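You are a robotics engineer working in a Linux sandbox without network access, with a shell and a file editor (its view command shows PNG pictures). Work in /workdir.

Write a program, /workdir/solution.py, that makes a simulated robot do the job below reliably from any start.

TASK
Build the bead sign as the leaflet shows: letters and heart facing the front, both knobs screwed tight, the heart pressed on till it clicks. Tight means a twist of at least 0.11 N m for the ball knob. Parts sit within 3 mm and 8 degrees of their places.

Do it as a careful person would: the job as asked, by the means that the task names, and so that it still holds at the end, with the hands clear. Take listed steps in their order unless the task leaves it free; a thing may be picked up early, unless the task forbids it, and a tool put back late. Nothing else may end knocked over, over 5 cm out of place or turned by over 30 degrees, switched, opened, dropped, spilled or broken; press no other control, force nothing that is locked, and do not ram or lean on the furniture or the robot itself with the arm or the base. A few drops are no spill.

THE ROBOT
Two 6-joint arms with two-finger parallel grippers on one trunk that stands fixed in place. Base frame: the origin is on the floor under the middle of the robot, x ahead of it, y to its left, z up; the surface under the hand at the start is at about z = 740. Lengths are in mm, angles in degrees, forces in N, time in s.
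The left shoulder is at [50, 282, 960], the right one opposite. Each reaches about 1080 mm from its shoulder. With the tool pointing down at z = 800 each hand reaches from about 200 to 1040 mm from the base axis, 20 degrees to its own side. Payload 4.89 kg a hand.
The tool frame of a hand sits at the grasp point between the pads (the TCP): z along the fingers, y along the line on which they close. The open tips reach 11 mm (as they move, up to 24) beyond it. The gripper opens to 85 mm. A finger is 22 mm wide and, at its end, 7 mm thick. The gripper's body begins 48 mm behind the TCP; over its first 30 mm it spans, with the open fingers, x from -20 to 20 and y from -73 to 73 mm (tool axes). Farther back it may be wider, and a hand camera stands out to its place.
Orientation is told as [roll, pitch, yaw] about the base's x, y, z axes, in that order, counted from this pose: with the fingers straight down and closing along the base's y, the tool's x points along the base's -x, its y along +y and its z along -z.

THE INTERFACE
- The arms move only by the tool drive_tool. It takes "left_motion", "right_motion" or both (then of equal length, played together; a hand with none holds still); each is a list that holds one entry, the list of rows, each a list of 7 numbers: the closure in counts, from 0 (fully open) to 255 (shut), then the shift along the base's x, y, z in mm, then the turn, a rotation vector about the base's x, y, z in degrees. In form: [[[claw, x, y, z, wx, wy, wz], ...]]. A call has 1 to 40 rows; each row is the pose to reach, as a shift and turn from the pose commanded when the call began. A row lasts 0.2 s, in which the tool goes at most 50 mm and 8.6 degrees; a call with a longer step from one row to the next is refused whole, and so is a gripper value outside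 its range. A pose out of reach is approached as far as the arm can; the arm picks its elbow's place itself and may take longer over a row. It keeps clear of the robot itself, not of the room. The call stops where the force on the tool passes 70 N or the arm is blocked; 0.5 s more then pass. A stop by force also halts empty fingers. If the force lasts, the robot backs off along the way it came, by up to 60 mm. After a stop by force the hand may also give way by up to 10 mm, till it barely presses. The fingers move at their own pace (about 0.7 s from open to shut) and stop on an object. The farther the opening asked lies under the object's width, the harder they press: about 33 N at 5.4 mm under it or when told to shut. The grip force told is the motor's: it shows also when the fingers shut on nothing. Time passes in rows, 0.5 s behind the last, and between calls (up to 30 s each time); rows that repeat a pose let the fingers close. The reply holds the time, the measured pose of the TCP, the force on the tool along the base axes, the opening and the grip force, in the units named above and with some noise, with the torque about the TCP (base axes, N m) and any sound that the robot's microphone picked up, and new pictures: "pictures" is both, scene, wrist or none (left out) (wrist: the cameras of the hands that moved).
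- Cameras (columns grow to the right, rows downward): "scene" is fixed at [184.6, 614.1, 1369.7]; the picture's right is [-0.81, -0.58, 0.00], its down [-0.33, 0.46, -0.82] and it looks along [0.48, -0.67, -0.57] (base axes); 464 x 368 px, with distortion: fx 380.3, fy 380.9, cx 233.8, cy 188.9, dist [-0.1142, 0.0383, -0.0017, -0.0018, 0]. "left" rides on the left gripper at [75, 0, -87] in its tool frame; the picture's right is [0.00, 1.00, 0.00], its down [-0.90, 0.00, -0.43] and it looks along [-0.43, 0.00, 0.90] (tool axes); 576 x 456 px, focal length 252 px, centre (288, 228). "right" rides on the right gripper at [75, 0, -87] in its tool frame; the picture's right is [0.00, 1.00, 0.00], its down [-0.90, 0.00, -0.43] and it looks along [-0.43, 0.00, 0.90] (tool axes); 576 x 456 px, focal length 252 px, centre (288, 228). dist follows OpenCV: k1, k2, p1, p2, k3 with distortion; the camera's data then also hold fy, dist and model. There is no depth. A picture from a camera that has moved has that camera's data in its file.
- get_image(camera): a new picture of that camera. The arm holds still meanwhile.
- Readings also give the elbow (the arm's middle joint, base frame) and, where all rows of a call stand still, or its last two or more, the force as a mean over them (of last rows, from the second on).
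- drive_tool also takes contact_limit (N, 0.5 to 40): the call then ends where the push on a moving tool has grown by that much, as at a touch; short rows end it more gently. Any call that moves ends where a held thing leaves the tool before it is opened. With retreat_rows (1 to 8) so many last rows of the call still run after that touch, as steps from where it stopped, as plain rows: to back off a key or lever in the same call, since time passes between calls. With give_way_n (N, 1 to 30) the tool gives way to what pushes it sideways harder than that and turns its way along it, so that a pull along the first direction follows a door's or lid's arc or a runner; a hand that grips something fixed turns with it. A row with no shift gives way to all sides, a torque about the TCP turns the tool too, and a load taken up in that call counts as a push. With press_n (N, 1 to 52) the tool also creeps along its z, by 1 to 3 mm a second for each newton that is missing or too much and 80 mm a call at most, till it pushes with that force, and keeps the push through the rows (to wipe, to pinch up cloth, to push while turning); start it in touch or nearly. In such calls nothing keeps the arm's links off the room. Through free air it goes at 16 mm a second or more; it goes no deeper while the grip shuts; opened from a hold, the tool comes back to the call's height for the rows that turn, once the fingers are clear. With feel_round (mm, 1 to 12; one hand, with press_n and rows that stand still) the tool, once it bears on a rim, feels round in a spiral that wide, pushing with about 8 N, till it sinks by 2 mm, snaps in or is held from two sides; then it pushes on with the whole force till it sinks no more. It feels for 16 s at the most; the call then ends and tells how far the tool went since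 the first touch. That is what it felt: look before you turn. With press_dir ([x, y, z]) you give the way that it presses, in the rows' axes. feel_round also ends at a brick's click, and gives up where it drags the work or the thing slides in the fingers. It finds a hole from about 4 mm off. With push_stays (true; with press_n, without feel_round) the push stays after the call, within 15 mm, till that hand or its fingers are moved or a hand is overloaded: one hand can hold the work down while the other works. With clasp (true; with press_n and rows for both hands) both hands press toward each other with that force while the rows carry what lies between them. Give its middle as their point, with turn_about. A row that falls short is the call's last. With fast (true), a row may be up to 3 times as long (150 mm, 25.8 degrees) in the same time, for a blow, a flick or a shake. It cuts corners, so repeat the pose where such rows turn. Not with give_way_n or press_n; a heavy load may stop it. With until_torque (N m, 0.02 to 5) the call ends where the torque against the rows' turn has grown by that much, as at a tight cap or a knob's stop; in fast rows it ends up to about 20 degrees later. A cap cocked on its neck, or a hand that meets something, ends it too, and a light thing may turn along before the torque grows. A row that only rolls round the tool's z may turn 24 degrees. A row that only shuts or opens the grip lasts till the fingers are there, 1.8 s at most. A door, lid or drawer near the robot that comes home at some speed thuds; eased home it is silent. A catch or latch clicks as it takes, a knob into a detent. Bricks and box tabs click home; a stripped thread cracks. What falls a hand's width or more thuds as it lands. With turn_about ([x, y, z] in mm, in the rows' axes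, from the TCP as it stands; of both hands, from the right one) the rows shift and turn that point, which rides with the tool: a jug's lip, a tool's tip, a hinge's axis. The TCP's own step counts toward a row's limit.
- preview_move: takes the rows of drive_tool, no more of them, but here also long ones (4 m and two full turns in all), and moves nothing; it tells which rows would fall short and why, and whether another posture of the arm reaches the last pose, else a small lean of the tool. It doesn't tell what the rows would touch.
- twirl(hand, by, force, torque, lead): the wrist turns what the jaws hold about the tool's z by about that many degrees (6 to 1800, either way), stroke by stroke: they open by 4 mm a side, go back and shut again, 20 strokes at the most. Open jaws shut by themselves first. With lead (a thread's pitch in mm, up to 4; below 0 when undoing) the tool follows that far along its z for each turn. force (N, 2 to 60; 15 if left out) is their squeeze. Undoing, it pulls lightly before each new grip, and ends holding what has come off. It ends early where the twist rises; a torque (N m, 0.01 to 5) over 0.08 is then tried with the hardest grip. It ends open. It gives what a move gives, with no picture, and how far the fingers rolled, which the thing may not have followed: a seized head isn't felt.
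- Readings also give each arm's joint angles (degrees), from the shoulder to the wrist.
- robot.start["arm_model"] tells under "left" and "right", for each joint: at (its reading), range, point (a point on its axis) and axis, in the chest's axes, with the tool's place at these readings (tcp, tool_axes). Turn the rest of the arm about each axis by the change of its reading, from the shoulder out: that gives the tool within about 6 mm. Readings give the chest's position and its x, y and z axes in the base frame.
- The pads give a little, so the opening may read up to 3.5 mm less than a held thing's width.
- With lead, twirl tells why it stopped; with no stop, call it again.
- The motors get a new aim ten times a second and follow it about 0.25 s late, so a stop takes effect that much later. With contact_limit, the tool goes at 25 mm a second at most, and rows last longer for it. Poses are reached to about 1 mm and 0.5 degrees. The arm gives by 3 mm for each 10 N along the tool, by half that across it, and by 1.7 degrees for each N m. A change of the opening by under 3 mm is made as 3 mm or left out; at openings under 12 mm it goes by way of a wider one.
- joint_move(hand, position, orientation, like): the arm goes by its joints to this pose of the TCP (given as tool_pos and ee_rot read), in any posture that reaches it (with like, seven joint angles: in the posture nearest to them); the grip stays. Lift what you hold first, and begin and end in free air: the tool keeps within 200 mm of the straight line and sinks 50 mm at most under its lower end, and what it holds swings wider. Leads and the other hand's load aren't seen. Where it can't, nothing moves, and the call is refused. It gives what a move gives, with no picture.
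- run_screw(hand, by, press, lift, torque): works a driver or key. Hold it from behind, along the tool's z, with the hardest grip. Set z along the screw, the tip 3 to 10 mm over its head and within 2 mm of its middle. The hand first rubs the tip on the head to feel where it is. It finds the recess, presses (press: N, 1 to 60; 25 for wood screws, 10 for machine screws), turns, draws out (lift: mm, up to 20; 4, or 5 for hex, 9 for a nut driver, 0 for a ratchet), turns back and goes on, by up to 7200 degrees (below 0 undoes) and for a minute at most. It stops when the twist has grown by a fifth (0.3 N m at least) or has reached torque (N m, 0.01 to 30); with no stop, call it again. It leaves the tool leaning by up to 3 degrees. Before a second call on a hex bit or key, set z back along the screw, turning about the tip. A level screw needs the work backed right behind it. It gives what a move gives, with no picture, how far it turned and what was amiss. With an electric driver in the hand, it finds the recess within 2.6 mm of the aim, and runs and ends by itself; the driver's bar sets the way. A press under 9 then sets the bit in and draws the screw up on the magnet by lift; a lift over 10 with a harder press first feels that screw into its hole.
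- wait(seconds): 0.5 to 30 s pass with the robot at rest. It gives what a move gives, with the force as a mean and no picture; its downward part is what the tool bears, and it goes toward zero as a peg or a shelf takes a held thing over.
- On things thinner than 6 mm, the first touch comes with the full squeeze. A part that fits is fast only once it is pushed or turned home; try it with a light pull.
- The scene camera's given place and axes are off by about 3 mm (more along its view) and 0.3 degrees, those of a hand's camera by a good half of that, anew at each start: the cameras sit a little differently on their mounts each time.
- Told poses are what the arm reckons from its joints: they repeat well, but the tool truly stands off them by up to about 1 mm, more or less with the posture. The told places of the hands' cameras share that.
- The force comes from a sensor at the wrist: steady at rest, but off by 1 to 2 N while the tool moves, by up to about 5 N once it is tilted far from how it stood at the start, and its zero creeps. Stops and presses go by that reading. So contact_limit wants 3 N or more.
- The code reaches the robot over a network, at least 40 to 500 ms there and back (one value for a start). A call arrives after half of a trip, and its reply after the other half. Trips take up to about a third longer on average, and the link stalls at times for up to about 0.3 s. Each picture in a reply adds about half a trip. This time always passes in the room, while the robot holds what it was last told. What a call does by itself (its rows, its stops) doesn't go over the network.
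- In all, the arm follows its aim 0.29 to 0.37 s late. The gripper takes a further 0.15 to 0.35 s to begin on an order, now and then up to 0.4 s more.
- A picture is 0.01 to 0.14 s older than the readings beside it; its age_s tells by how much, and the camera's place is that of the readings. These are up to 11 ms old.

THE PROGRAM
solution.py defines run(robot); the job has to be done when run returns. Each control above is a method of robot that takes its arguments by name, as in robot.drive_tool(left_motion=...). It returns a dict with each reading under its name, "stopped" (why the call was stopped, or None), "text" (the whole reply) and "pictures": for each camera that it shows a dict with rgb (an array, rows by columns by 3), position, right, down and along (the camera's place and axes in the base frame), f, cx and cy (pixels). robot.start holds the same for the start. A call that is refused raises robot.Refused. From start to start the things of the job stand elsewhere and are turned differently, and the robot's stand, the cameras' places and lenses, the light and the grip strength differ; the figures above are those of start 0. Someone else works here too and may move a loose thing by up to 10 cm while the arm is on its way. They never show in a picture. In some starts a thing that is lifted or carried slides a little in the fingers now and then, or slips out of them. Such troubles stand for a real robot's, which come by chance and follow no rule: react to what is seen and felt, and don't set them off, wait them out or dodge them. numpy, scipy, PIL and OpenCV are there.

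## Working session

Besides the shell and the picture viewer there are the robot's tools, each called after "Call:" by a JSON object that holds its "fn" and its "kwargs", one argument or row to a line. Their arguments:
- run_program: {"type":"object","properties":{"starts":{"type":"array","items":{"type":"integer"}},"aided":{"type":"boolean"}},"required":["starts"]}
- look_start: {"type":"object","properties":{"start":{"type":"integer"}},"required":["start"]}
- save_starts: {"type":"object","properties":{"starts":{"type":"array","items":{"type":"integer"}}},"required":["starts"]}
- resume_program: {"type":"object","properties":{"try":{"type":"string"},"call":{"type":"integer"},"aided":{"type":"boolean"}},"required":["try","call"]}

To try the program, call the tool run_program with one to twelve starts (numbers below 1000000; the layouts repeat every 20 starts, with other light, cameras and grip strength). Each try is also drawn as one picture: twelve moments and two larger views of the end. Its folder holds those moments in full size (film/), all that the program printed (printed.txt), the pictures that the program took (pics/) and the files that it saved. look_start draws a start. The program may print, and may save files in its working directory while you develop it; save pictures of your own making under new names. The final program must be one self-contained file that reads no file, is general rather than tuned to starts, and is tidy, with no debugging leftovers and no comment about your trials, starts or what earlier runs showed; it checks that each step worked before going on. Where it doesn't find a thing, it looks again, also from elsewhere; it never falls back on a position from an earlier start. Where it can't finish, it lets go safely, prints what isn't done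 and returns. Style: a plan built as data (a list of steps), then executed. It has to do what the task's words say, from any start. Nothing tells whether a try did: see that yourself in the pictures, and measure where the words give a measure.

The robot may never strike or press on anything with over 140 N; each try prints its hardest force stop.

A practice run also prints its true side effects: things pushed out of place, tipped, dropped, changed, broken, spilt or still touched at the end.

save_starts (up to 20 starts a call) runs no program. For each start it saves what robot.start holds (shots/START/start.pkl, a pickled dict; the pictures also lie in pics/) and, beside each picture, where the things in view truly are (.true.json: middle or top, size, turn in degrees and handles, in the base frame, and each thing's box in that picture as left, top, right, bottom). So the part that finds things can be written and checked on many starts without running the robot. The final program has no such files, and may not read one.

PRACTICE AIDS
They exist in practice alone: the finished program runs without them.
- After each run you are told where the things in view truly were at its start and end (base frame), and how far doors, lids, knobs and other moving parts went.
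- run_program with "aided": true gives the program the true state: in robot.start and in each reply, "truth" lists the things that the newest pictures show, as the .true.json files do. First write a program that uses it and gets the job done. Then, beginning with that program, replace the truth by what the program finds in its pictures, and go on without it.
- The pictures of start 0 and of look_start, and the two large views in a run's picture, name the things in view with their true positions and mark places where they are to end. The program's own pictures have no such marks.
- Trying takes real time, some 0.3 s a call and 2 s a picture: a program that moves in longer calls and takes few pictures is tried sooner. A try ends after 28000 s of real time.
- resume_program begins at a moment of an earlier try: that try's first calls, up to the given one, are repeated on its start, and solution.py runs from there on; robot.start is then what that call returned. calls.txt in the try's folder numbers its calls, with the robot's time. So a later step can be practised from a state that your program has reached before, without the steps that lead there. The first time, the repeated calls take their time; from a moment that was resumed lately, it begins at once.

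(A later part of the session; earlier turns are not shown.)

```bash
cd /workdir; awk '/== step 9 /,/== step 10 /' runs/033_start36/log.txt | grep -E "contact_limit|TAP|SETBACK" | sed -E "s/ \{'contact_limit': ([0-9]+)\}/ L\1/; s/stopped in row.*/STOP/; s/drive //; s/Tz[-0-9.]+ //" | paste - - | cut -c1-170 | head -50; grep -E "mount" runs/033_start36/log.txt
```

```text
   #153 t324 l n16 L7 p[780.5 330.6 786.4] r[-0.1  0.  91.7] F[-0.8 -0.6  0.3] w58.5 	   #161 t341 l n12 L4 p[658.4  -8.8 927.7] r[  0.   -0.6 -85.1] F[-0.2  1.   0.3] w4
   TAP O block [658.   -6.9] sunk -0.6	   #164 t345 l n12 L4 p[658.9 -11.3 930. ] r[ -0.3  -1.  -85.1] F[-0.6 -0.6  0.1] w42.0 STOP
   TAP O block [658.4  -9.6] sunk -2.9	   #167 t349 l n12 L4 p[658.  -10.2 929.9] r[ -0.3  -1.  -85.1] F[-0.3 -0.4  0. ] w42.0 STOP
   TAP O block [657.5  -8.5] sunk -2.8	   #170 t352 l n12 L4 p[659.3 -10.7 930. ] r[  0.1  -0.7 -85.1] F[-0.9 -1.   0.1] w42.0 STOP
   TAP O block [658.9  -8.8] sunk -2.9	   #173 t356 l n12 L4 p[658.4  -9.1 927.8] r[  0.   -0.6 -85.1] F[-0.3  0.2 -0.4] w42.0 STOP
   TAP O block [658.   -7.2] sunk -0.7	   #176 t360 l n12 L4 p[659.2  -9.  928.2] r[  0.   -0.5 -85.1] F[-1.3  1.  -0.2] w42.0 STOP
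   TAP O block [658.8  -7. ] sunk -1.1	   #179 t364 l n12 L4 p[658.7  -8.5 927.5] r[ -0.2  -0.7 -84.8] F[-1.2  0.3 -0.5] w42.0 STOP
   TAP O block [658.2  -6.6] sunk -0.4	   #182 t368 l n12 L4 p[658.8  -9.  927.8] r[ -0.2  -0.7 -84.8] F[-0.6  0.1 -0.2] w42.0 STOP
   TAP O block [658.3  -7.1] sunk -0.7	   #185 t372 l n12 L4 p[658.6  -8.6 927.5] r[ -0.2  -0.7 -84.8] F[-0.6  0.7 -0.3] w42.0 STOP
   TAP O block [658.1  -6.7] sunk -0.4	   #188 t376 l n12 L4 p[658.5  -8.8 927.8] r[ -0.2  -0.7 -84.8] F[-1.5  0.9  0. ] w42.0 STOP
   TAP O block [658.   -6.9] sunk -0.7	   #191 t379 l n12 L4 p[658.4 -10.1 929.9] r[  0.   -0.9 -85.1] F[-1.1 -0.6  0.6] w42.0 STOP
   TAP O block [658.   -8.3] sunk -2.8	   #194 t383 l n12 L4 p[658.9  -8.9 928.4] r[  0.   -0.9 -85.1] F[-0.8  0.2 -0.1] w42.0 STOP
   TAP O block [658.5  -7.1] sunk -1.3	   #197 t387 l n12 L4 p[657.8  -8.8 927.2] r[  0.1  -0.6 -85.1] F[-0.3  0.1 -0.8] w42.0 STOP
   TAP O block [657.4  -6.9] sunk -0.1	   #200 t391 l n12 L4 p[658.1  -8.6 927.5] r[ -0.3  -0.8 -85.1] F[ 0.1  0.7 -0.5] w42.0 STOP
   TAP O block [657.6  -6.8] sunk -0.4	!! SETBACK the O block would not go on
   #210 t409 l n12 L4 p[658.3  -8.5 927.5] r[ -0.2  -0.7 -84.9] F[-1.   0.3 -0.2] w42.0 STOP	   TAP O block [657.9  -7.2] sunk 0.6
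   #213 t413 l n12 L4 p[658.  -10.2 929.9] r[  0.   -0.8 -85. ] F[-0.2 -0.4  0.5] w42.0 STOP	   TAP O block [657.7  -9. ] sunk -1.8
   #216 t417 l n12 L4 p[658.5  -8.3 926.7] r[ -0.1  -0.7 -85. ] F[-0.8  0.6 -0.9] w42.0 STOP	   TAP O block [658.1  -7. ] sunk 1.4
   #219 t421 l n12 L4 p[658.9  -8.8 927.8] r[ -0.1  -0.7 -85.5] F[-1.7  1.   0.3] w42.0 STOP	   TAP O block [658.5  -7.5] sunk 0.3
   #222 t425 l n12 L4 p[658.8  -9.3 927.8] r[  0.   -0.4 -85.5] F[-0.5  1.1  0.8] w42.0 STOP	   TAP O block [658.5  -7.9] sunk 0.3
   #225 t429 l n12 L4 p[657.7  -8.5 927.7] r[  0.   -1.1 -85. ] F[-0.7  1.  -0.1] w42.0 STOP	   TAP O block [657.4  -7.4] sunk 0.4
   #228 t433 l n12 L4 p[658.5  -8.2 927.4] r[  0.   -1.1 -85. ] F[-0.9  1.2  0. ] w42.0 STOP	   TAP O block [658.2  -7.1] sunk 0.7
   #231 t437 l n12 L4 p[657.9  -9.3 928.6] r[  0.   -0.9 -85. ] F[-0.3  0.7 -0.4] w42.0 STOP	   TAP O block [657.6  -8.1] sunk -0.5
   #234 t441 l n12 L4 p[658.7  -8.7 927.8] r[  0.   -0.9 -85. ] F[-1.2  1.1  0.2] w42.0 STOP	   TAP O block [658.4  -7.5] sunk 0.3
   #237 t445 l n12 L4 p[658.8  -8.5 927.5] r[  0.   -0.9 -85.5] F[-0.7  0.   0.1] w42.0 STOP	   TAP O block [658.5  -7.3] sunk 0.6
   #240 t449 l n12 L4 p[659.1  -8.7 927.8] r[  0.   -0.9 -85.5] F[ 0.   1.3 -0.6] w42.0 STOP	   TAP O block [658.8  -7.5] sunk 0.3
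   #243 t453 l n12 L4 p[659.1  -9.  927.6] r[ -0.4  -0.5 -85. ] F[-0.6  0.7 -0.2] w42.0 STOP	   TAP O block [658.5  -7.6] sunk 0.5
   #246 t457 l n12 L4 p[659.  -10.1 929.8] r[  0.  -1. -85.] F[-0.5 -1.1  0.9] w42.0 STOP	   TAP O block [658.7  -9. ] sunk -1.7
   #249 t461 l n12 L4 p[658.2  -8.3 926.4] r[ -0.1  -0.9 -85. ] F[-0.9  0.7 -1. ] w42.0 STOP	   TAP O block [657.8  -7.1] sunk 1.7
!! SETBACK the O block would not go on	   #255 t472 l n20 L3 p[522.7 220.4 791.9] r[  0.1  -0.8 -70.2] F[-0.6 -0.3  1. ] w42.0 STOP
   #282 t534 l n15 L7 p[522.7 219.7 786.6] r[  0.    0.1 -69.9] F[-0.7 -0.6  0.5] w58.5 	   #289 t546 l n12 L4 p[658.5  -8.6 924.2] r[ -0.2  -0.7 -85. ] F[-1.5  0.7 -0.9]
   TAP O block [658.1  -7.8] sunk 2.2	   #292 t550 l n12 L4 p[658.6  -8.9 924.7] r[ -0.1  -0.5 -85. ] F[-0.5  0.   0.3] w42.0 STOP
   TAP O block [658.2  -8. ] sunk 1.7	   #295 t554 l n12 L4 p[657.9 -10.8 927.5] r[ -0.1  -0.6 -85. ] F[-0.2 -0.2  1.1] w42.0 STOP
   TAP O block [657.5 -10. ] sunk -1.1	   #298 t558 l n12 L4 p[658.7  -9.1 925. ] r[ -0.1  -0.5 -85. ] F[-0.6  0.6 -0.3] w42.0 STOP
   TAP O block [658.3  -8.2] sunk 1.4	   #301 t562 l n12 L4 p[659.   -8.8 924.1] r[ -0.2  -0.5 -85. ] F[-1.3  0.7 -0.8] w42.0 STOP
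   TAP O block [658.6  -7.9] sunk 2.3	   #304 t567 l n12 L4 p[658.8  -9.1 924.6] r[ -0.1  -0.3 -85. ] F[-1.1  0.2 -0.8] w42.0 STOP
   TAP O block [658.4  -8.1] sunk 1.8	   #307 t571 l n12 L4 p[659.1  -9.1 924.4] r[ -0.2  -0.2 -85. ] F[-1.6  1.4 -1.3] w42.0 STOP
   TAP O block [658.7  -8.1] sunk 2.0	   #310 t575 l n12 L4 p[658.7  -9.1 924.4] r[ -0.1  -0.1 -85. ] F[-0.9  1.2 -1.4] w42.0 STOP
   TAP O block [658.3  -8. ] sunk 2.0	   #313 t579 l n12 L4 p[658.2  -9.2 925.3] r[ -0.1  -0.7 -85. ] F[-1.5  1.1 -0.1] w42.0 STOP
   TAP O block [657.8  -8.4] sunk 1.1	   #316 t584 l n12 L4 p[658.8  -8.6 924. ] r[ -0.2  -0.6 -85. ] F[-1.3  0.4  0.8] w42.0 STOP
   TAP O block [658.4  -7.8] sunk 2.4	   #319 t588 l n12 L4 p[658.9  -8.9 924.9] r[ -0.2  -0.5 -85. ] F[-0.8  0.   0.2] w42.0 STOP
   TAP O block [658.5  -8. ] sunk 1.5	   #322 t592 l n12 L4 p[659.   -9.4 925.5] r[ -0.2  -0.6 -85. ] F[-0.9  0.2  0.1] w42.0 STOP
   TAP O block [658.6  -8.6] sunk 0.9	   #325 t596 l n12 L4 p[658.5  -9.1 924.9] r[ -0.1  -0.5 -85. ] F[-0.7  0.5  0.2] w42.0 STOP
   TAP O block [658.1  -8.2] sunk 1.5	   #328 t600 l n12 L4 p[658.8  -9.  924.9] r[ -0.1  -0.6 -85. ] F[-0.7  0.2  0. ] w42.0 STOP
   TAP O block [658.4  -8.2] sunk 1.5	!! SETBACK the O block would not go on
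   #338 t620 l n12 L4 p[658.9  -9.4 913.5] r[  0.1   0.2 -85.4] F[-0.8  0.1 -0.3] w42.0 	   TAP O block [658.7  -8.4] sunk 13.4
   #339 t624 l n17 L6 p[658.4  -9.3 849.7] r[  0.1   0.2 -85.4] F[-0.7 -0.3  1.2] w42.0 STOP	
   mount [-0.53, 0.27, 0.57] [0.03, 0.23, -0.04]
   mount [-1.25, -0.39, -0.92] [-0.04, 0.08, 0.28]
```

```bash
cd /workdir; awk '/== step 12 /,/== step 13 /' runs/033_start34/log.txt | grep -E "fit|==|choose|line_up|TAP|!!|SLID" | cut -c1-170 | head -70; grep -n "SETBACK" runs/033_start34/log.txt; grep -c "" runs/033_start34/log.txt
```

```text
== step 12 thread (Seat(kind='pink bead', x=-99.0, z=102.0, tip=147.0, yaw=0.0),) call 215 t482
  choose pink bead [ 574.9 -342.   751. ] r[-0.  -0.   0.8] cost 0.9 right pick [ 574.9 -342.   766.6] r[ 0.   0.  45.8] direct True
  choose pink bead [ 575.  -340.7  751. ] r[-0. -0.  0.] cost 0.4 right pick [ 575.  -340.7  766.6] r[ 0.  0. 45.] direct True
   fit[sight_load] pink bead v48 ag 0.90 d[-0.48, -0.03, 0.05] w[0.05, 0.06, 0.01] -> [680.   10.2 922.6] r[  0.2   0.  -98.1]
   fit[sight_base] base v48 ag 0.95 d[0.19, -0.02, -0.22] w[0.0, 0.01, -0.02] -> [666.7 -88.3 739.8] r[  0.    0.  -97.9]
  line_up [680.2   9.7 852.8] r[  0.    0.  -97.9] held [-0.5 -0.  15.5] r[-180.     0.1    0. ]
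   TAP pink bead [680.1   9.7] sunk 13.6
   fit[is_on] pink bead v49 ag 0.75 d[0.29, -0.48, 0.65] w[0.04, 0.0, -1.58] -> [680.5   9.3 853.7] r[ -0.    0.  -99.5]
== step 13 thread (Seat(kind='white bead', x=-33.0, z=102.0, tip=139.0, yaw=0.0),) call 232 t517
501:!! SETBACK the pink bead would not go on
571:!! SETBACK the pink bead would not go on
784
```

```bash
cd /workdir; awk '/== step 9 /,/== step 10 /' runs/033_start36/log.txt | grep -E "^   #(15[7-9]|16[0-9]|17[0-9]|28[6-9]|29[0-9]|30[0-9]|33[5-9])" | sed -E "s/ \{'contact_limit': ([0-9]+)\}/ L\1/; s/stopped in (row [0-9]+).*/STOP \1/; s/drive //; s/Tz[-0-9.]+ //" | cut -c1-130; grep -n "" runs/033_start36/calls.txt | sed -n '160,162p' | cut -c1-600
```

```text
   #157 t333 l n21  p[717.1 139.8 958.4] r[ 0.2  0.  -2.9] F[-0.7 -0.9 -1.3] w42.0 
   #158 t337 l n15  p[661.3 -26.6 958.3] r[  0.1   0.  -85.6] F[-0.5 -0.5 -0.8] w42.0 
   #159 t338 l n2 {'pictures': 'wrist'} p[661.3 -26.5 958.4] r[  0.1   0.  -85.6] F[-0.4 -0.2 -0.9] w42.0 
   #160 t340 l n2  p[658.7 -10.  931.2] r[  0.   -0.7 -85.1] F[-0.8 -0.1 -0.1] w42.0 
   #161 t341 l n12 L4 p[658.4  -8.8 927.7] r[  0.   -0.6 -85.1] F[-0.2  1.   0.3] w42.0 STOP row 5
   #162 t342 l n2  p[658.5 -10.1 929.8] r[  0.   -0.5 -85.1] F[-0.6  1.5 -0.6] w42.0 
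   #163 t343 l n2  p[658.7 -11.4 931.7] r[ -0.3  -1.  -85.1] F[-1.2 -0.7 -0.8] w42.0 
   #164 t345 l n12 L4 p[658.9 -11.3 930. ] r[ -0.3  -1.  -85.1] F[-0.6 -0.6  0.1] w42.0 STOP row 5
   #165 t346 l n2  p[658.9 -11.3 930. ] r[ -0.3  -1.  -85.1] F[-0.9 -0.3  2.4] w42.0 
   #166 t347 l n2  p[658.  -10.6 930.8] r[ -0.4  -1.  -85.1] F[-0.3 -0.7 -0.6] w42.0 
   #167 t349 l n12 L4 p[658.  -10.2 929.9] r[ -0.3  -1.  -85.1] F[-0.3 -0.4  0. ] w42.0 STOP row 4
   #168 t350 l n2  p[658.  -10.2 929.9] r[ -0.3  -1.  -85.1] F[-0.7 -0.5  2. ] w42.0 
   #169 t351 l n2  p[659.3 -10.6 930.7] r[  0.   -0.7 -85.1] F[-0.8 -0.3 -1.1] w42.0 
   #170 t352 l n12 L4 p[659.3 -10.7 930. ] r[  0.1  -0.7 -85.1] F[-0.9 -1.   0.1] w42.0 STOP row 4
   #171 t353 l n2  p[659.3 -10.7 930. ] r[  0.1  -0.7 -85.1] F[-1.  -1.   2.3] w42.0 
   #172 t354 l n2  p[658.5  -9.9 930.7] r[  0.   -0.7 -85.1] F[-0.8 -0.7 -0.8] w42.0 
   #173 t356 l n12 L4 p[658.4  -9.1 927.8] r[  0.   -0.6 -85.1] F[-0.3  0.2 -0.4] w42.0 STOP row 5
   #174 t357 l n2  p[658.4  -9.7 929.6] r[  0.   -0.7 -85.1] F[-0.7  0.1 -1. ] w42.0 
   #175 t358 l n2  p[658.8  -9.9 931.4] r[  0.   -0.7 -85.1] F[-1.  -0.9 -1. ] w42.0 
   #176 t360 l n12 L4 p[659.2  -9.  928.2] r[  0.   -0.5 -85.1] F[-1.3  1.  -0.2] w42.0 STOP row 5
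   #177 t361 l n2  p[658.7  -9.9 929.2] r[  0.1  -0.6 -85.1] F[-1.2  0.4 -0.5] w42.0 
   #178 t362 l n2  p[658.7  -9.5 930.9] r[ -0.2  -0.9 -84.8] F[-0.8 -0.9 -0.8] w42.0 
   #179 t364 l n12 L4 p[658.7  -8.5 927.5] r[ -0.2  -0.7 -84.8] F[-1.2  0.3 -0.5] w42.0 STOP row 5
   #286 t541 l n14  p[659.1 -26.9 958.8] r[ -0.1   0.  -85. ] F[-1.2  0.4 -0.4] w42.0 
   #287 t542 l n2 {'pictures': 'wrist'} p[659.2 -26.7 958.8] r[ -0.1   0.  -85. ] F[-1.4  0.3 -0.5] w42.0 
   #288 t544 l n2  p[658.9  -9.1 930.6] r[ -0.1  -0.7 -85. ] F[-0.7 -0.9 -0.2] w42.0 
   #289 t546 l n12 L4 p[658.5  -8.6 924.2] r[ -0.2  -0.7 -85. ] F[-1.5  0.7 -0.9] w42.0 STOP row 7
   #290 t547 l n2  p[658.7  -8.6 928.3] r[ -0.1  -0.7 -85. ] F[-1.  -0.2 -0.4] w42.0 
   #291 t548 l n2  p[658.8 -10.  930.3] r[ -0.1  -0.7 -85. ] F[-1.  -0.9 -0.4] w42.0 
   #292 t550 l n12 L4 p[658.6  -8.9 924.7] r[ -0.1  -0.5 -85. ] F[-0.5  0.   0.3] w42.0 STOP row 7
   #293 t551 l n2  p[658.6 -10.2 928.5] r[ -0.1  -0.6 -85. ] F[-0.9 -0.1 -0.6] w42.0 
   #294 t552 l n2  p[658.7 -10.2 931.1] r[ -0.1  -0.6 -85. ] F[-0.8  0.2 -0.7] w42.0 
   #295 t554 l n12 L4 p[657.9 -10.8 927.5] r[ -0.1  -0.6 -85. ] F[-0.2 -0.2  1.1] w42.0 STOP row 6
   #296 t555 l n2  p[657.9 -10.8 928.4] r[ -0.1  -0.6 -85. ] F[-1.   0.  -0.4] w42.0 
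   #297 t556 l n2  p[658.7 -10.  930.4] r[ -0.1  -0.6 -85. ] F[-1.5  0.  -0.6] w42.0 
   #298 t558 l n12 L4 p[658.7  -9.1 925. ] r[ -0.1  -0.5 -85. ] F[-0.6  0.6 -0.3] w42.0 STOP row 6
   #299 t559 l n2  p[659.3  -9.6 929. ] r[ -0.1  -0.6 -85. ] F[-0.7  0.2 -0.7] w42.0 
   #300 t560 l n2  p[659.   -9.7 931. ] r[ -0.1  -0.6 -85. ] F[-1.4  0.2 -1.1] w42.0 
   #301 t562 l n12 L4 p[659.   -8.8 924.1] r[ -0.2  -0.5 -85. ] F[-1.3  0.7 -0.8] w42.0 STOP row 7
   #302 t563 l n2  p[658.9  -9.8 929.4] r[ -0.1  -0.6 -85. ] F[-0.9 -0.4 -0.3] w42.0 
   #303 t564 l n2  p[659.1  -9.8 931.1] r[ -0.1  -0.6 -85. ] F[-0.6  0.1 -0.2] w42.0 
   #304 t567 l n12 L4 p[658.8  -9.1 924.6] r[ -0.1  -0.3 -85. ] F[-1.1  0.2 -0.8] w42.0 STOP row 8
   #305 t568 l n2  p[659.3  -9.5 928.3] r[ -0.1  -0.4 -85. ] F[-0.6 -0.3 -0.9] w42.0 
   #306 t569 l n2  p[659.3  -9.6 930.2] r[ -0.1  -0.4 -85. ] F[-0.4 -0.4 -0.2] w42.0 
   #307 t571 l n12 L4 p[659.1  -9.1 924.4] r[ -0.2  -0.2 -85. ] F[-1.6  1.4 -1.3] w42.0 STOP row 7
   #308 t572 l n2  p[659.1  -9.7 928.5] r[ -0.1  -0.4 -85. ] F[-0.6  0.  -0.2] w42.0 
   #309 t573 l n2  p[658.9 -10.1 931. ] r[ -0.1  -0.4 -85. ] F[-0.7 -0.1 -0.7] w42.0 
   #335 t614 l n19  p[660.4 -27.9 959.9] r[  0.1  -0.6 -84.9] F[-1.2 -0.6 -0.3] w42.0 
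   #336 t615 l n2 {'pictures': 'wrist'} p[660.5 -27.9 959.9] r[  0.1  -0.5 -84.9] F[-1.1 -0.3 -0.4] w42.0 
   #337 t616 l n2  p[659.2  -9.8 930.7] r[  0.2   0.1 -85.4] F[-0.2 -0.6  0.1] w42.0 
   #338 t620 l n12 L4 p[658.9  -9.4 913.5] r[  0.1   0.2 -85.4] F[-0.8  0.1 -0.3] w42.0 
   #339 t624 l n17 L6 p[658.4  -9.3 849.7] r[  0.1   0.2 -85.4] F[-0.7 -0.3  1.2] w42.0 STOP row 17
160:160 339.5 s drive_tool
161:161 341.1 s drive_tool
162:162 342.3 s drive_tool
```

```bash
cd /workdir; sed -n 425,610p runs/033_start34/log.txt | grep -E "fit|==|choose|line_up|TAP|!!|SLID|look" | cut -c1-170 | head -70
```

```text
  choose pink bead [ 674.8 -433.7  751. ] r[-0. -0.  0.] cost 1.1 right pick [ 674.8 -433.7  766.7] r[  0.   0. -15.] direct True
  look knob(t97) pink+ knob+ /5
  choose pink bead [ 674.7 -433.4  751. ] r[-0. -0.  0.] cost 0.4 right pick [ 674.7 -433.4  766.6] r[  0.   0. -15.] direct True
   fit[sight_load] pink bead v57 ag 0.46 d[-0.27, 0.21, 0.11] w[-0.03, 0.01, 0.0] -> [ 653.4 -185.8  922.3] r[  0.1   0.1 -97.7]
   SLID pink bead [-3.2  0.1  4.8] [ 10.5 -18.4   0.5]
   fit[sight_base] base v57 ag 0.88 d[0.16, -0.01, -0.32] w[0.0, 0.02, 0.04] -> [666.8 -88.1 739.7] r[  0.    0.  -97.9]
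  line_up [ 653.2 -186.3  852.6] r[  0.    0.  -97.9] held [-3.2  0.1 20.8] r[-169.2  -18.4   -1.3]
   TAP pink bead [ 653.  -186.6] sunk -2.2
   TAP pink bead [ 654.1 -186. ] sunk -2.3
   TAP pink bead [ 652.6 -185.2] sunk -2.4
   TAP pink bead [ 652.4 -188.3] sunk -1.5
   TAP pink bead [ 650.9 -186.3] sunk -2.3
   TAP pink bead [ 655.4 -188.7] sunk -0.3
   TAP pink bead [ 654.8 -187.7] sunk -0.8
   TAP pink bead [ 655.3 -187. ] sunk -1.5
   TAP pink bead [ 653.8 -188.1] sunk -1.4
   TAP pink bead [ 657.6 -187.7] sunk 0.5
   TAP pink bead [ 657.3 -188.4] sunk 0.5
   TAP pink bead [ 657.5 -187.8] sunk 0.2
   TAP pink bead [ 657.4 -188.1] sunk 0.5
   TAP pink bead [ 656.8 -187.9] sunk 0.2
!! SETBACK the pink bead would not go on
  look rail knob+ heart /4
   fit[agreement] base v58 ag 0.89 d[-0.36, -0.1, -0.57] w[0.0, 0.01, -0.05] -> [666.4 -88.2 739.4] r[ -0.    0.  -97.9]
== step 15 thread (Seat(kind='pink bead', x=99.0, z=102.0, tip=147.0, yaw=0.0),) call 325 t680
   fit[sight_load] pink bead v59 ag 0.73 d[-0.07, -0.06, 0.02] w[0.03, -0.11, 0.0] -> [ 653.4 -185.9  923. ] r[  0.2   0.3 -97.8]
   fit[sight_base] base v59 ag 0.91 d[0.09, 0.66, -0.1] w[0.01, 0.03, -0.06] -> [667.4 -88.3 739.9] r[  0.    0.  -97.9]
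  line_up [ 653.7 -186.4  852.8] r[  0.    0.  -97.9] held [-3.2  0.  20.8] r[-169.2  -18.5   -1.3]
   TAP pink bead [ 653.9 -186.8] sunk -1.7
   TAP pink bead [ 652.7 -184.9] sunk -2.1
   TAP pink bead [ 655.6 -185.8] sunk -1.5
   TAP pink bead [ 651.9 -186.6] sunk -2.0
   TAP pink bead [ 654.5 -187.7] sunk -1.2
   TAP pink bead [ 652.7 -188.7] sunk -1.3
   TAP pink bead [ 654.6 -184.3] sunk -2.0
   TAP pink bead [ 650.2 -186.4] sunk -2.0
   TAP pink bead [ 654.9 -189.7] sunk 3.3
   TAP pink bead [ 654.5 -190.5] sunk 1.9
   TAP pink bead [ 654.7 -190.2] sunk 2.4
   TAP pink bead [ 654.2 -190.2] sunk 0.5
   TAP pink bead [ 654.7 -189. ] sunk 0.4
   TAP pink bead [ 654.5 -190.4] sunk 1.3
!! SETBACK the pink bead would not go on
  look rail pink+ /5
  look rail knob(t97) knob+ heart pink+ /5
   fit[agreement] base v61 ag 0.86 d[-1.07, -0.15, -0.55] w[0.0, 0.0, -0.0] -> [666.4 -88.5 739.5] r[ -0.    0.  -97.9]
== step 15 thread (Seat(kind='pink bead', x=99.0, z=102.0, tip=147.0, yaw=0.0),) call 382 t772
  look knob(t97) knob+ /5
   fit[is_on] pink bead v62 ag 0.33 d[0.96, -0.22, 3.55] w[-0.02, 0.01, -1.1] -> [ 654.7 -186.6  856.5] r[ -0.  -0. -99.]
  look knob(t97) knob+ /5
   fit[is_on] pink bead v63 ag 0.28 d[0.07, 0.59, 3.35] w[0.02, -0.0, -0.12] -> [ 653.9 -185.8  856.3] r[ -0.   0. -98.]
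  choose pink bead [498.7 -69.2 751. ] r[0. 0. 0.] cost 0.8 right pick [498.7 -69.2 766.6] r[0. 0. 0.] direct True
  look rail pink+ /5
  choose pink bead [499.2 -69.4 750.9] r[-0. -0.  0.] cost 0.4 right pick [499.2 -69.4 766.6] r[0. 0. 0.] direct True
```

```bash
cd /workdir; cat > dev/taps.py <<'E'
import re,glob,numpy as np
np.set_printoptions(precision=1,suppress=True)
rows=[]
for f in sorted(glob.glob('runs/02[2-9]_*/log.txt')+glob.glob('runs/03*/log.txt')):
    seq=[];last=[];step=None
    for l in open(f):
        if l.startswith('== step'): step=int(l.split()[2]); seq=[]
        m=re.search(r'^   #\d+ .* p\[([^\]]*)\] r\[([^\]]*)\] F\[([^\]]*)\]',l)
        if m: last=(last+[np.array(m[1].split(),float)])[-2:]
        if 'line_up' in l: seq=[]
        m=re.search(r'TAP (.*) \[([^\]]*)\] sunk (\S+)',l)
        if m:
            s=float(m[3]); seq.append((m[1],last[0],last[1],s))
            if s>11 and len(seq)>1:
                hole=last[1][:2]
                for k,b,a,su in seq[:-1]:
                    d=(a-b)[:2]; to=hole-b[:2]
                    rows.append((k.split()[-1],'steel' if step in(4,7,8,11,12,15,16) else 'dowel',su,np.linalg.norm(d),np.linalg.norm(to),np.linalg.norm(hole-a[:2]),f[5:16],step))
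rows.sort(key=lambda r:(r[0],r[1],r[2]))
for r in rows: print(r[0],r[1],'sunk %.1f defl %.1f before %.1f after %.1f'%r[2:6],r[6],r[7])
E
python3 dev/taps.py | wc -l; python3 dev/taps.py | cut -c1-70
```

```text
183
bead dowel sunk 0.5 defl 0.4 before 3.6 after 3.3 025_start22 14
bead dowel sunk 0.7 defl 0.2 before 4.2 after 4.2 025_start22 14
bead dowel sunk 1.4 defl 0.6 before 3.5 after 2.9 025_start22 13
bead dowel sunk 1.4 defl 0.6 before 2.5 after 2.3 025_start22 14
bead dowel sunk 1.7 defl 0.8 before 2.5 after 2.1 025_start22 14
bead dowel sunk 2.3 defl 1.0 before 2.6 after 1.8 025_start22 13
bead dowel sunk 2.5 defl 0.9 before 2.2 after 1.8 025_start22 13
bead dowel sunk 2.6 defl 0.7 before 2.5 after 1.8 025_start22 5
bead dowel sunk 2.6 defl 0.7 before 2.5 after 2.0 025_start22 5
bead dowel sunk 3.0 defl 0.7 before 2.1 after 1.5 025_start22 13
bead dowel sunk 3.2 defl 0.9 before 2.2 after 1.4 025_start22 5
bead dowel sunk 3.2 defl 0.9 before 2.5 after 1.6 033_start20 14
bead dowel sunk 3.5 defl 1.2 before 2.1 after 0.9 025_start22 5
bead dowel sunk 3.8 defl 0.5 before 1.8 after 1.3 025_start22 13
bead dowel sunk 4.0 defl 1.1 before 2.0 after 0.9 025_start29 13
bead dowel sunk 4.0 defl 0.6 before 1.4 after 0.8 033_start20 14
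bead dowel sunk 4.0 defl 1.0 before 1.7 after 0.7 033_start20 14
bead dowel sunk 4.1 defl 1.1 before 2.0 after 1.0 025_start22 13
bead dowel sunk 4.1 defl 0.7 before 1.6 after 1.2 025_start29 13
bead dowel sunk 4.3 defl 1.3 before 2.2 after 0.9 025_start22 13
bead dowel sunk 4.6 defl 1.3 before 1.9 after 1.3 033_start20 14
bead dowel sunk 4.7 defl 1.1 before 2.0 after 0.9 033_start20 14
bead dowel sunk 4.8 defl 0.9 before 1.8 after 1.2 025_start22 5
bead dowel sunk 4.8 defl 1.0 before 1.5 after 0.5 025_start22 13
bead dowel sunk 4.9 defl 1.1 before 1.7 after 0.9 033_start20 14
bead dowel sunk 5.3 defl 1.1 before 1.3 after 0.5 033_start20 14
bead dowel sunk 5.6 defl 0.9 before 0.7 after 0.6 033_start20 14
bead dowel sunk 6.1 defl 0.4 before 0.4 after 0.0 025_start29 13
bead dowel sunk 7.7 defl 0.7 before 1.1 after 0.4 025_start29 13
bead dowel sunk 8.3 defl 0.5 before 0.1 after 0.5 025_start22 5
bead dowel sunk 10.9 defl 0.4 before 0.5 after 0.2 033_start20 14
bead steel sunk -0.2 defl 0.2 before 2.2 after 2.4 025_start21 7
bead steel sunk -0.2 defl 0.1 before 3.2 after 3.1 025_start29 4
bead steel sunk 0.0 defl 0.4 before 2.7 after 3.0 025_start31 12
bead steel sunk -0.0 defl 0.1 before 3.0 after 2.9 025_start39 7
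bead steel sunk 0.2 defl 0.4 before 3.8 after 3.8 025_start21 4
bead steel sunk 0.3 defl 0.2 before 3.0 after 3.1 023_start15 4
bead steel sunk 0.3 defl 0.1 before 2.3 after 2.3 024_start16 12
bead steel sunk 0.4 defl 0.3 before 2.9 after 2.8 025_start22 15
bead steel sunk 0.5 defl 0.8 before 2.8 after 2.1 025_start29 7
bead steel sunk 0.6 defl 0.0 before 3.2 after 3.2 025_start22 4
bead steel sunk 0.7 defl 0.6 before 2.9 after 2.3 024_start16 12
bead steel sunk 0.7 defl 1.0 before 2.3 after 3.4 025_start22 4
bead steel sunk 0.9 defl 0.5 before 2.0 after 1.8 025_start21 7
bead steel sunk 1.0 defl 1.0 before 0.8 after 1.5 025_start21 7
bead steel sunk 1.1 defl 0.2 before 3.6 after 3.5 025_start33 12
bead steel sunk 1.2 defl 0.7 before 2.6 after 1.9 025_start21 4
bead steel sunk 1.2 defl 0.9 before 1.5 after 0.6 025_start21 7
bead steel sunk 1.3 defl 1.0 before 3.0 after 2.0 025_start22 7
bead steel sunk 1.4 defl 0.4 before 2.2 after 1.8 022_start10 7
bead steel sunk 1.4 defl 0.8 before 1.8 after 1.0 024_start16 12
bead steel sunk 1.4 defl 0.8 before 2.2 after 1.4 025_start22 15
bead steel sunk 1.5 defl 1.5 before 2.5 after 1.4 025_start22 4
bead steel sunk 1.5 defl 0.5 before 2.3 after 1.8 025_start22 15
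bead steel sunk 1.5 defl 0.8 before 2.1 after 1.3 025_start29 4
bead steel sunk 1.5 defl 0.5 before 1.6 after 1.4 025_start29 7
bead steel sunk 1.5 defl 0.2 before 1.8 after 1.6 025_start31 12
bead steel sunk 1.6 defl 0.6 before 2.5 after 1.9 023_start15 4
bead steel sunk 1.7 defl 0.9 before 2.2 after 1.3 024_start16 12
bead steel sunk 1.7 defl 0.4 before 1.5 after 1.1 025_start29 4
bead steel sunk 1.7 defl 0.5 before 1.8 after 1.3 025_start29 4
bead steel sunk 1.7 defl 0.6 before 1.3 after 0.9 025_start31 12
bead steel sunk 1.7 defl 1.5 before 2.9 after 1.4 025_start39 7
bead steel sunk 1.8 defl 0.8 before 2.4 after 1.7 023_start15 4
bead steel sunk 1.8 defl 0.9 before 1.7 after 1.3 025_start22 4
bead steel sunk 1.8 defl 0.4 before 1.7 after 1.3 025_start22 4
bead steel sunk 1.8 defl 1.0 before 3.0 after 2.2 025_start33 12
bead steel sunk 1.8 defl 0.4 before 1.9 after 1.6 033_start20 4
bead steel sunk 1.9 defl 0.8 before 1.8 after 1.1 023_start15 4
bead steel sunk 1.9 defl 0.4 before 1.6 after 1.3 025_start21 15
bead steel sunk 1.9 defl 0.8 before 2.0 after 1.3 025_start29 4
bead steel sunk 1.9 defl 0.6 before 1.9 after 1.3 025_start31 12
bead steel sunk 1.9 defl 0.9 before 3.3 after 2.4 025_start33 12
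bead steel sunk 1.9 defl 0.6 before 1.9 after 1.4 033_start20 4
bead steel sunk 2.0 defl 0.1 before 2.0 after 2.0 025_start21 4
bead steel sunk 2.0 defl 1.2 before 2.3 after 1.2 025_start22 4
bead steel sunk 2.1 defl 1.2 before 2.0 after 0.9 023_start15 4
bead steel sunk 2.1 defl 0.4 before 0.4 after 0.1 025_start21 7
bead steel sunk 2.1 defl 0.9 before 1.6 after 1.1 025_start22 4
bead steel sunk 2.1 defl 0.6 before 1.6 after 1.1 025_start22 7
bead steel sunk 2.1 defl 0.9 before 1.2 after 0.4 025_start31 12
bead steel sunk 2.2 defl 0.4 before 1.3 after 0.9 023_start15 4
bead steel sunk 2.2 defl 0.9 before 1.7 after 0.8 023_start15 4
bead steel sunk 2.2 defl 0.6 before 1.5 after 1.6 025_start21 4
bead steel sunk 2.3 defl 0.8 before 2.1 after 1.3 023_start15 4
bead steel sunk 2.3 defl 0.7 before 1.6 after 0.9 025_start22 15
bead steel sunk 2.3 defl 0.2 before 1.1 after 0.9 025_start31 12
bead steel sunk 2.4 defl 0.4 before 1.3 after 1.1 023_start15 4
bead steel sunk 2.4 defl 0.9 before 2.8 after 2.0 025_start33 12
bead steel sunk 2.4 defl 0.4 before 1.4 after 1.1 025_start39 7
bead steel sunk 2.5 defl 0.7 before 1.9 after 1.5 025_start33 12
bead steel sunk 2.5 defl 1.0 before 2.2 after 1.4 025_start33 12
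bead steel sunk 2.6 defl 0.3 before 0.7 after 0.7 025_start22 4
bead steel sunk 2.8 defl 0.5 before 1.6 after 1.1 023_start15 4
bead steel sunk 2.8 defl 1.0 before 2.6 after 1.7 025_start33 12
bead steel sunk 2.8 defl 1.0 before 2.7 after 1.7 025_start33 12
bead steel sunk 3.3 defl 0.7 before 2.3 after 1.6 025_start33 12
bead steel sunk 6.1 defl 0.5 before 1.2 after 0.9 025_start22 7
bead steel sunk 8.4 defl 0.3 before 2.0 after 1.7 022_start10 7
bead steel sunk 8.4 defl 0.7 before 0.2 after 0.8 025_start33 4
bead steel sunk 8.5 defl 0.7 before 1.0 after 1.1 024_start16 4
bead steel sunk 8.7 defl 0.4 before 1.4 after 1.0 022_start10 7
bead steel sunk 8.8 defl 0.9 before 0.8 after 1.1 025_start21 15
bead steel sunk 8.9 defl 0.9 before 0.4 after 1.2 025_start21 7
block steel sunk -3.4 defl 0.2 before 1.3 after 1.5 025_start31 8
block steel sunk -1.1 defl 0.2 before 2.2 after 2.0 025_start22 8
block steel sunk -0.6 defl 0.0 before 2.2 after 2.2 025_start22 11
block steel sunk -0.5 defl 0.5 before 2.4 after 2.5 025_start21 11
block steel sunk -0.3 defl 0.0 before 2.0 after 2.0 033_start30 11
block steel sunk -0.2 defl 0.1 before 2.0 after 2.1 025_start28 8
block steel sunk -0.2 defl 0.2 before 1.9 after 2.1 025_start29 8
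block steel sunk -0.2 defl 0.3 before 1.7 after 1.7 025_start29 8
block steel sunk -0.2 defl 0.3 before 1.9 after 1.8 025_start31 11
block steel sunk -0.2 defl 0.3 before 1.3 after 1.3 033_start30 8
block steel sunk -0.2 defl 0.2 before 1.5 after 1.5 033_start32 8
block steel sunk -0.1 defl 0.1 before 1.3 after 1.3 023_start15 8
block steel sunk -0.1 defl 0.4 before 1.7 after 1.9 025_start31 11
block steel sunk -0.0 defl 0.4 before 1.6 after 1.8 033_start30 8
block steel sunk 0.3 defl 0.8 before 1.6 after 0.8 024_start18 8
block steel sunk 0.3 defl 0.2 before 1.4 after 1.5 033_start51 8
block steel sunk 0.4 defl 0.4 before 1.2 after 1.6 024_start16 8
block steel sunk 0.4 defl 0.4 before 1.6 after 1.2 025_start29 8
block steel sunk 0.4 defl 0.1 before 2.2 after 2.3 033_start51 8
block steel sunk 0.5 defl 0.9 before 1.4 after 0.8 024_start18 8
block steel sunk 0.5 defl 0.7 before 1.9 after 1.4 025_start21 11
block steel sunk 0.5 defl 0.4 before 2.4 after 2.0 033_start51 8
block steel sunk 0.6 defl 0.5 before 1.6 after 1.2 033_start38 8
block steel sunk 0.7 defl 0.5 before 1.2 after 0.7 033_start32 8
block steel sunk 0.8 defl 0.9 before 2.0 after 1.3 025_start28 8
block steel sunk 0.8 defl 0.9 before 1.2 after 0.4 025_start29 8
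block steel sunk 0.9 defl 0.4 before 1.6 after 1.2 025_start28 8
block steel sunk 1.6 defl 0.8 before 1.8 after 1.0 033_start51 8
block steel sunk 4.4 defl 0.4 before 0.3 after 0.7 025_start31 8
block steel sunk 5.1 defl 0.5 before 1.3 after 1.1 025_start31 11
block steel sunk 5.4 defl 0.8 before 1.8 after 1.2 025_start22 11
block steel sunk 6.3 defl 0.3 before 1.1 after 1.0 033_start30 11
block steel sunk 6.7 defl 0.2 before 1.0 after 1.2 025_start22 8
block steel sunk 6.8 defl 0.1 before 0.9 after 1.1 025_start22 8
block steel sunk 7.2 defl 0.6 before 1.0 after 0.7 025_start22 11
block steel sunk 7.3 defl 0.4 before 1.4 after 1.0 025_start21 11
block steel sunk 7.3 defl 0.2 before 0.8 after 0.9 025_start22 11
block steel sunk 7.3 defl 0.2 before 0.6 after 0.8 033_start51 11
block steel sunk 7.4 defl 0.3 before 1.2 after 1.1 033_start51 11
block steel sunk 7.5 defl 0.1 before 0.8 after 0.9 024_start18 11
block steel sunk 7.5 defl 0.1 before 0.9 after 0.9 025_start21 11
block steel sunk 7.6 defl 0.4 before 1.0 after 0.8 023_start15 8
block steel sunk 7.6 defl 0.8 before 0.7 after 0.1 024_start18 8
block steel sunk 7.6 defl 0.9 before 1.0 after 0.2 024_start18 8
block steel sunk 7.6 defl 0.1 before 0.5 after 0.4 024_start18 8
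block steel sunk 7.7 defl 0.4 before 0.6 after 0.1 023_start15 8
block steel sunk 7.7 defl 0.6 before 0.9 after 1.1 025_start28 8
block steel sunk 7.7 defl 0.6 before 0.8 after 0.6 025_start29 8
block steel sunk 7.7 defl 0.4 before 1.0 after 0.7 033_start30 8
block steel sunk 7.7 defl 0.8 before 1.1 after 0.7 033_start30 8
block steel sunk 7.7 defl 0.4 before 1.5 after 1.1 033_start30 11
block steel sunk 7.8 defl 1.1 before 1.4 after 0.4 024_start18 8
block steel sunk 7.8 defl 0.1 before 1.3 after 1.3 033_start30 11
block steel sunk 7.8 defl 0.5 before 0.7 after 0.4 033_start32 8
block steel sunk 7.8 defl 0.4 before 1.0 after 1.1 033_start32 11
block steel sunk 7.9 defl 0.3 before 1.2 after 1.1 024_start16 11
block steel sunk 7.9 defl 0.1 before 1.0 after 1.1 025_start31 11
block steel sunk 7.9 defl 0.4 before 1.0 after 1.0 033_start32 11
block steel sunk 8.0 defl 0.6 before 1.3 after 0.8 023_start14 8
block steel sunk 8.0 defl 0.1 before 0.9 after 0.8 023_start14 8
block steel sunk 8.0 defl 0.5 before 1.0 after 0.9 025_start28 8
block steel sunk 8.0 defl 1.1 before 0.8 after 0.3 025_start37 8
block steel sunk 8.0 defl 0.2 before 0.3 after 0.4 025_start39 11
block steel sunk 8.1 defl 0.4 before 0.9 after 1.1 023_start14 8
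block steel sunk 8.1 defl 0.1 before 0.5 after 0.4 024_start16 11
block steel sunk 8.1 defl 0.6 before 0.6 after 1.2 024_start16 11
block steel sunk 8.1 defl 0.1 before 0.9 after 0.9 033_start32 11
block steel sunk 8.2 defl 0.5 before 0.7 after 0.6 024_start16 8
block steel sunk 8.3 defl 0.2 before 0.5 after 0.7 025_start31 8
block steel sunk 8.3 defl 0.4 before 0.8 after 0.9 033_start51 8
block steel sunk 8.3 defl 0.2 before 1.5 after 1.5 033_start51 8
block steel sunk 8.4 defl 0.2 before 0.7 after 0.5 024_start16 8
block steel sunk 8.5 defl 0.7 before 1.1 after 0.5 033_start38 8
block steel sunk 8.5 defl 0.2 before 1.0 after 1.0 033_start38 8
block steel sunk 8.6 defl 0.9 before 1.6 after 1.2 033_start38 8
block steel sunk 8.6 defl 0.4 before 1.4 after 1.3 033_start51 8
rail steel sunk 5.3 defl 0.1 before 0.9 after 1.0 025_start22 16
rail steel sunk 5.4 defl 0.4 before 1.0 after 0.8 025_start22 16
rail steel sunk 9.3 defl 0.4 before 1.1 after 0.8 025_start21 16
```

```bash
cd /workdir; for s in 38 51; do grep -B14 -A10 "SETBACK" runs/033_start$s/log.txt | sed -E "s/ \{'contact_limit': ([0-9]+)\}/ L\1/; s/stopped in (row [0-9]+).*/STOP \1/; s/drive //; s/Tz[-0-9.]+ //" | cut -c1-150; echo; done
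```

```text
== step 6 thread (Seat(kind='beige bead', x=33.0, z=38.0, tip=139.0, yaw=0.0),) call 93 t189
  choose beige bead [ 622.3 -516.8  751. ] r[ 0.  -0.   2.4] cost 1.3 right pick [ 622.3 -516.8  766.7] r[  0.    0.  -27.6] direct True
   #94 t191 r n3  p[642.6 -72.6 938.6] r[ 0.  -0.2 96.7] F[ 0.3 -1.  -0.5] w43.2 
   #96 t196 r n21  p[ 623.6 -495.9  938.9] r[ -0.1  -0.2 -21.5] F[-0.6 -0.5 -0.5] w43.2 
   #97 t198 r n6  p[ 622.2 -516.6  826.7] r[  0.2  -0.1 -27.8] F[-0.3 -0.3  0.3] w43.2 
   #98 t199 r n2 {'pictures': 'wrist'} p[ 622.2 -516.6  826.9] r[  0.2  -0.1 -27.8] F[-0.1  0.   0.5] w43.2 
   view 26
  look red+ pink+ beige+ white /14
  choose beige bead [ 623.8 -516.1  750.9] r[-0. -0.  0.] cost 0.5 right pick [ 623.8 -516.1  766.6] r[  0.   0. -30.] direct True
   #99 t201 r n2  p[ 624.3 -516.5  826.9] r[ -0.1   0.3 -29.8] F[-0.5 -0.7 -0.2] w43.2 
   #100 t205 r n16 L7 p[ 624.3 -516.5  766.7] r[ -0.1   0.3 -29.8] F[-0.5  0.   0. ] w43.2 
   #101 t207 r n3  p[ 624.4 -516.5  766.8] r[  0.    0.1 -29.8] F[-0.3 -0.1 -0.2] w0.0 
   #102 t209 r n3  p[ 624.5 -516.5  766.8] r[  0.    0.1 -29.8] F[ 0.  -0.1 -0.2] w12.0 
   #103 t210 r n3  p[ 623.4 -516.2  826.9] r[  0.    0.1 -29.8] F[-0.1 -0.7 -0.3] w12.0 
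!! SETBACK the fingers missed the beige bead
   #104 t212 r n6  p[ 623.5 -515.8  979.9] r[  0.    0.1 -29.8] F[-0.4 -0.6 -0.7] w12.0 
   #105 t214 r n3  p[ 623.6 -515.7  979.9] r[  0.    0.1 -29.7] F[-0.2 -0.5 -1.1] w85.2 
   #106 t215 r n2 {'pictures': 'wrist'} p[ 623.6 -515.7  979.9] r[  0.    0.1 -29.7] F[-0.8 -0.5 -0.7] w85.2 
   view 27
  look red+ pink+ pink+ white knob knob white+ beige /14
   #108 t219 r n17  p[ 646. -105. 1060.] r[-0.1 10.  -0.2] F[-1.4 -1.2 -0.2] w85.2 
   #109 t220 r n2 {'pictures': 'wrist'} p[ 646.1 -105.3 1059.9] r[ 0.  10.  -0.2] F[-0.9 -0.7 -0.4] w85.2 
   view 28
  look rail red+ L4 pink+ pink+ white knob knob white+ O+ heart V4 E4 beige /14
   fit[agreement] base v28 ag 0.82 d[-0.08, -0.07, -0.81] w[-0.02, 0.02, 0.05] -> [ 646.3 -105.4  739.2] r[ -0.   -0.  -83.1]
--
   #249 t512 r n6  p[689.6 225.3 845.2] r[ 0.   0.2 34.5] F[ 0.1 -0.4 -0.1] w58.0 
   #250 t513 r n2 {'pictures': 'wrist'} p[689.7 225.2 845.5] r[ 0.   0.2 34.5] F[-0.1 -0.7  0.4] w58.0 
   view 48
  look heart E+ /9
  choose E block [690.4 224.6 760.8] r[   0.     0.  -145.8] cost 2.1 right pick [690.4 224.6 786.2] r[ 0.   0.  34.2] direct True
   #251 t515 r n2  p[691.  224.8 846.5] r[ 0.   0.2 34.5] F[-0.4 -0.3  0.5] w58.0 
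   #252 t519 r n16 L7 p[690.8 224.3 786.1] r[ 0.   0.2 34.5] F[-0.4 -0.6  0.8] w58.0 
   #253 t520 r n3  p[690.8 224.8 786.2] r[ 0.   0.1 34.5] F[-0.5 -0.5  0.5] w42.0 
   #254 t522 r n3  p[690.1 224.9 841.1] r[ 0.   0.1 34.5] F[-0.2 -0.2 -0.3] w42.0 
   #256 t526 r n18  p[ 656.4 -184.9  958.2] r[ 0.3 -0.2 97.1] F[ 0.  -0.2 -0.4] w42.0 
   #257 t527 r n2 {'pictures': 'wrist'} p[ 656.5 -184.7  958.2] r[ 0.3 -0.2 97.1] F[ 0.  -0.1 -0.3] w42.0 
   view 49
   fit[sight_load] E block v49 ag 0.95 d[-0.45, 0.18, 0.21] w[-0.01, 0.14, 0.2] -> [ 656.1 -184.2  932.6] r[ -0.3  -0.  -83.2]
   fit[sight_base] base v49 ag 0.37 d[0.23, 0.58, -0.18] w[-0.0, -0.01, -0.44] -> [ 647.1 -104.8  739.8] r[ -0.   -0.  -83.1]
!! SETBACK the base is not where it was
   #258 t529 r n2  p[ 656.2 -184.8  980.3] r[ 0.3 -0.2 97.1] F[-0.2 -0.4 -0.8] w42.0 
   #260 t534 r n21  p[ 646.7 -104.6 1059.9] r[-0.2  9.8  0. ] F[-0.6 -0.7 -0.4] w42.0 
   #261 t535 r n2 {'pictures': 'wrist'} p[ 646.7 -104.6 1059.8] r[-0.2  9.8  0. ] F[-1.  -0.9 -0.5] w42.0 
   view 50
  look rail pink+ pink+ white knob knob white+ heart /8
   fit[agreement] base v50 ag 0.85 d[-0.2, -0.75, -0.7] w[-0.0, 0.02, -0.41] -> [ 646.3 -105.4  739.3] r[ -0.   -0.  -83.1]
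== step 11 thread (Seat(kind='E block', x=99.0, z=60.0, tip=147.0, yaw=0.0),) call 261 t535
   #263 t540 r n21  p[ 656.9 -185.4  959. ] r[-0.1 -0.3 97.4] F[ 0.1 -0.2  0.4] w42.0 
   #264 t541 r n2 {'pictures': 'wrist'} p[ 656.9 -185.5  959.1] r[-0.1 -0.3 97.4] F[-0.1 -0.2  0.3] w42.0 
   view 51

   fit[is_on] L block v34 ag 0.90 d[0.49, 0.47, 0.26] w[0.13, -0.1, 0.53] -> [727.5 107.4 821.3] r[   0.     0.2 -112.2]
== step 9 thread (Seat(kind='O block', x=-33.0, z=60.0, tip=139.0, yaw=0.0),) call 169 t401
  choose O block [775.8 305.9 761.1] r[ 0.  -0.  20.2] cost 1.1 left pick [775.8 305.9 786.4] r[ 0.   0.  20.2] direct True
   #170 t403 l n3  p[727.4 107.2 958.7] r[-0.2 -0.1 67.5] F[ 0.5  0.3 -1.3] w58.1 
   #172 t407 l n14  p[775.8 306.1 846.2] r[ 0.   0.2 20.3] F[-0.6  0.3 -0.3] w58.1 
   #173 t409 l n2 {'pictures': 'wrist'} p[775.8 306.  846.5] r[ 0.   0.2 20.3] F[-0.7  0.1 -0.5] w58.1 
   view 35
  look O+ V4 heart /11
  choose O block [775.1 305.2 761.2] r[ 0.  -0.  20.1] cost 0.6 left pick [775.1 305.2 786.6] r[ 0.   0.  20.1] direct True
   #174 t411 l n2  p[775.  305.6 846.7] r[ 0.   0.2 20.3] F[-0.2  0.1 -0.6] w58.1 
   #175 t415 l n16 L7 p[775.  305.6 786.3] r[ 0.   0.2 20.3] F[-0.4  0.  -0.6] w58.1 
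   #176 t417 l n3  p[775.2 305.6 786.6] r[ 0.   0.  20.3] F[ 0.1  0.1 -0.9] w0.0 
   #177 t419 l n3  p[775.2 305.6 786.6] r[ 0.   0.  20.3] F[-0.3  0.  -1. ] w11.9 
   #178 t421 l n3  p[775.  305.5 846.4] r[ 0.   0.  20.3] F[ 0.1 -0.1 -0.7] w11.9 
!! SETBACK the fingers missed the O block
   #179 t423 l n5  p[775.1 305.1 980.3] r[ 0.  -0.1 20.3] F[-0.6 -0.1 -0.4] w11.9 
   #180 t426 l n3  p[775.1 305.1 980. ] r[ 0.   0.  20.3] F[-0.6 -0.2 -0.1] w85.0 
   #181 t427 l n2 {'pictures': 'wrist'} p[775.1 305.1 980. ] r[ 0.   0.  20.3] F[-0.3 -0.2 -0.2] w85.0 
   view 36
  look rail V4 heart O8 /11
   #183 t432 l n13  p[ 688.9   15.6 1059.7] r[-0.1 10.1  0.3] F[-0.4 -0.1 -0.4] w85.0 
   #184 t434 l n2 {'pictures': 'wrist'} p[ 689.    15.9 1059.8] r[-0.1 10.1  0.3] F[-0.5 -0.1 -0.6] w85.0 
   view 37
  look pink+ pink+ knob(t97) knob white+ white+ rail V4 E4 heart O+ /11
   fit[agreement] base v37 ag 0.79 d[0.47, 0.83, -0.33] w[-0.01, 0.01, 0.04] -> [689.1  16.5 739.7] r[  -0.    -0.  -112.7]
```

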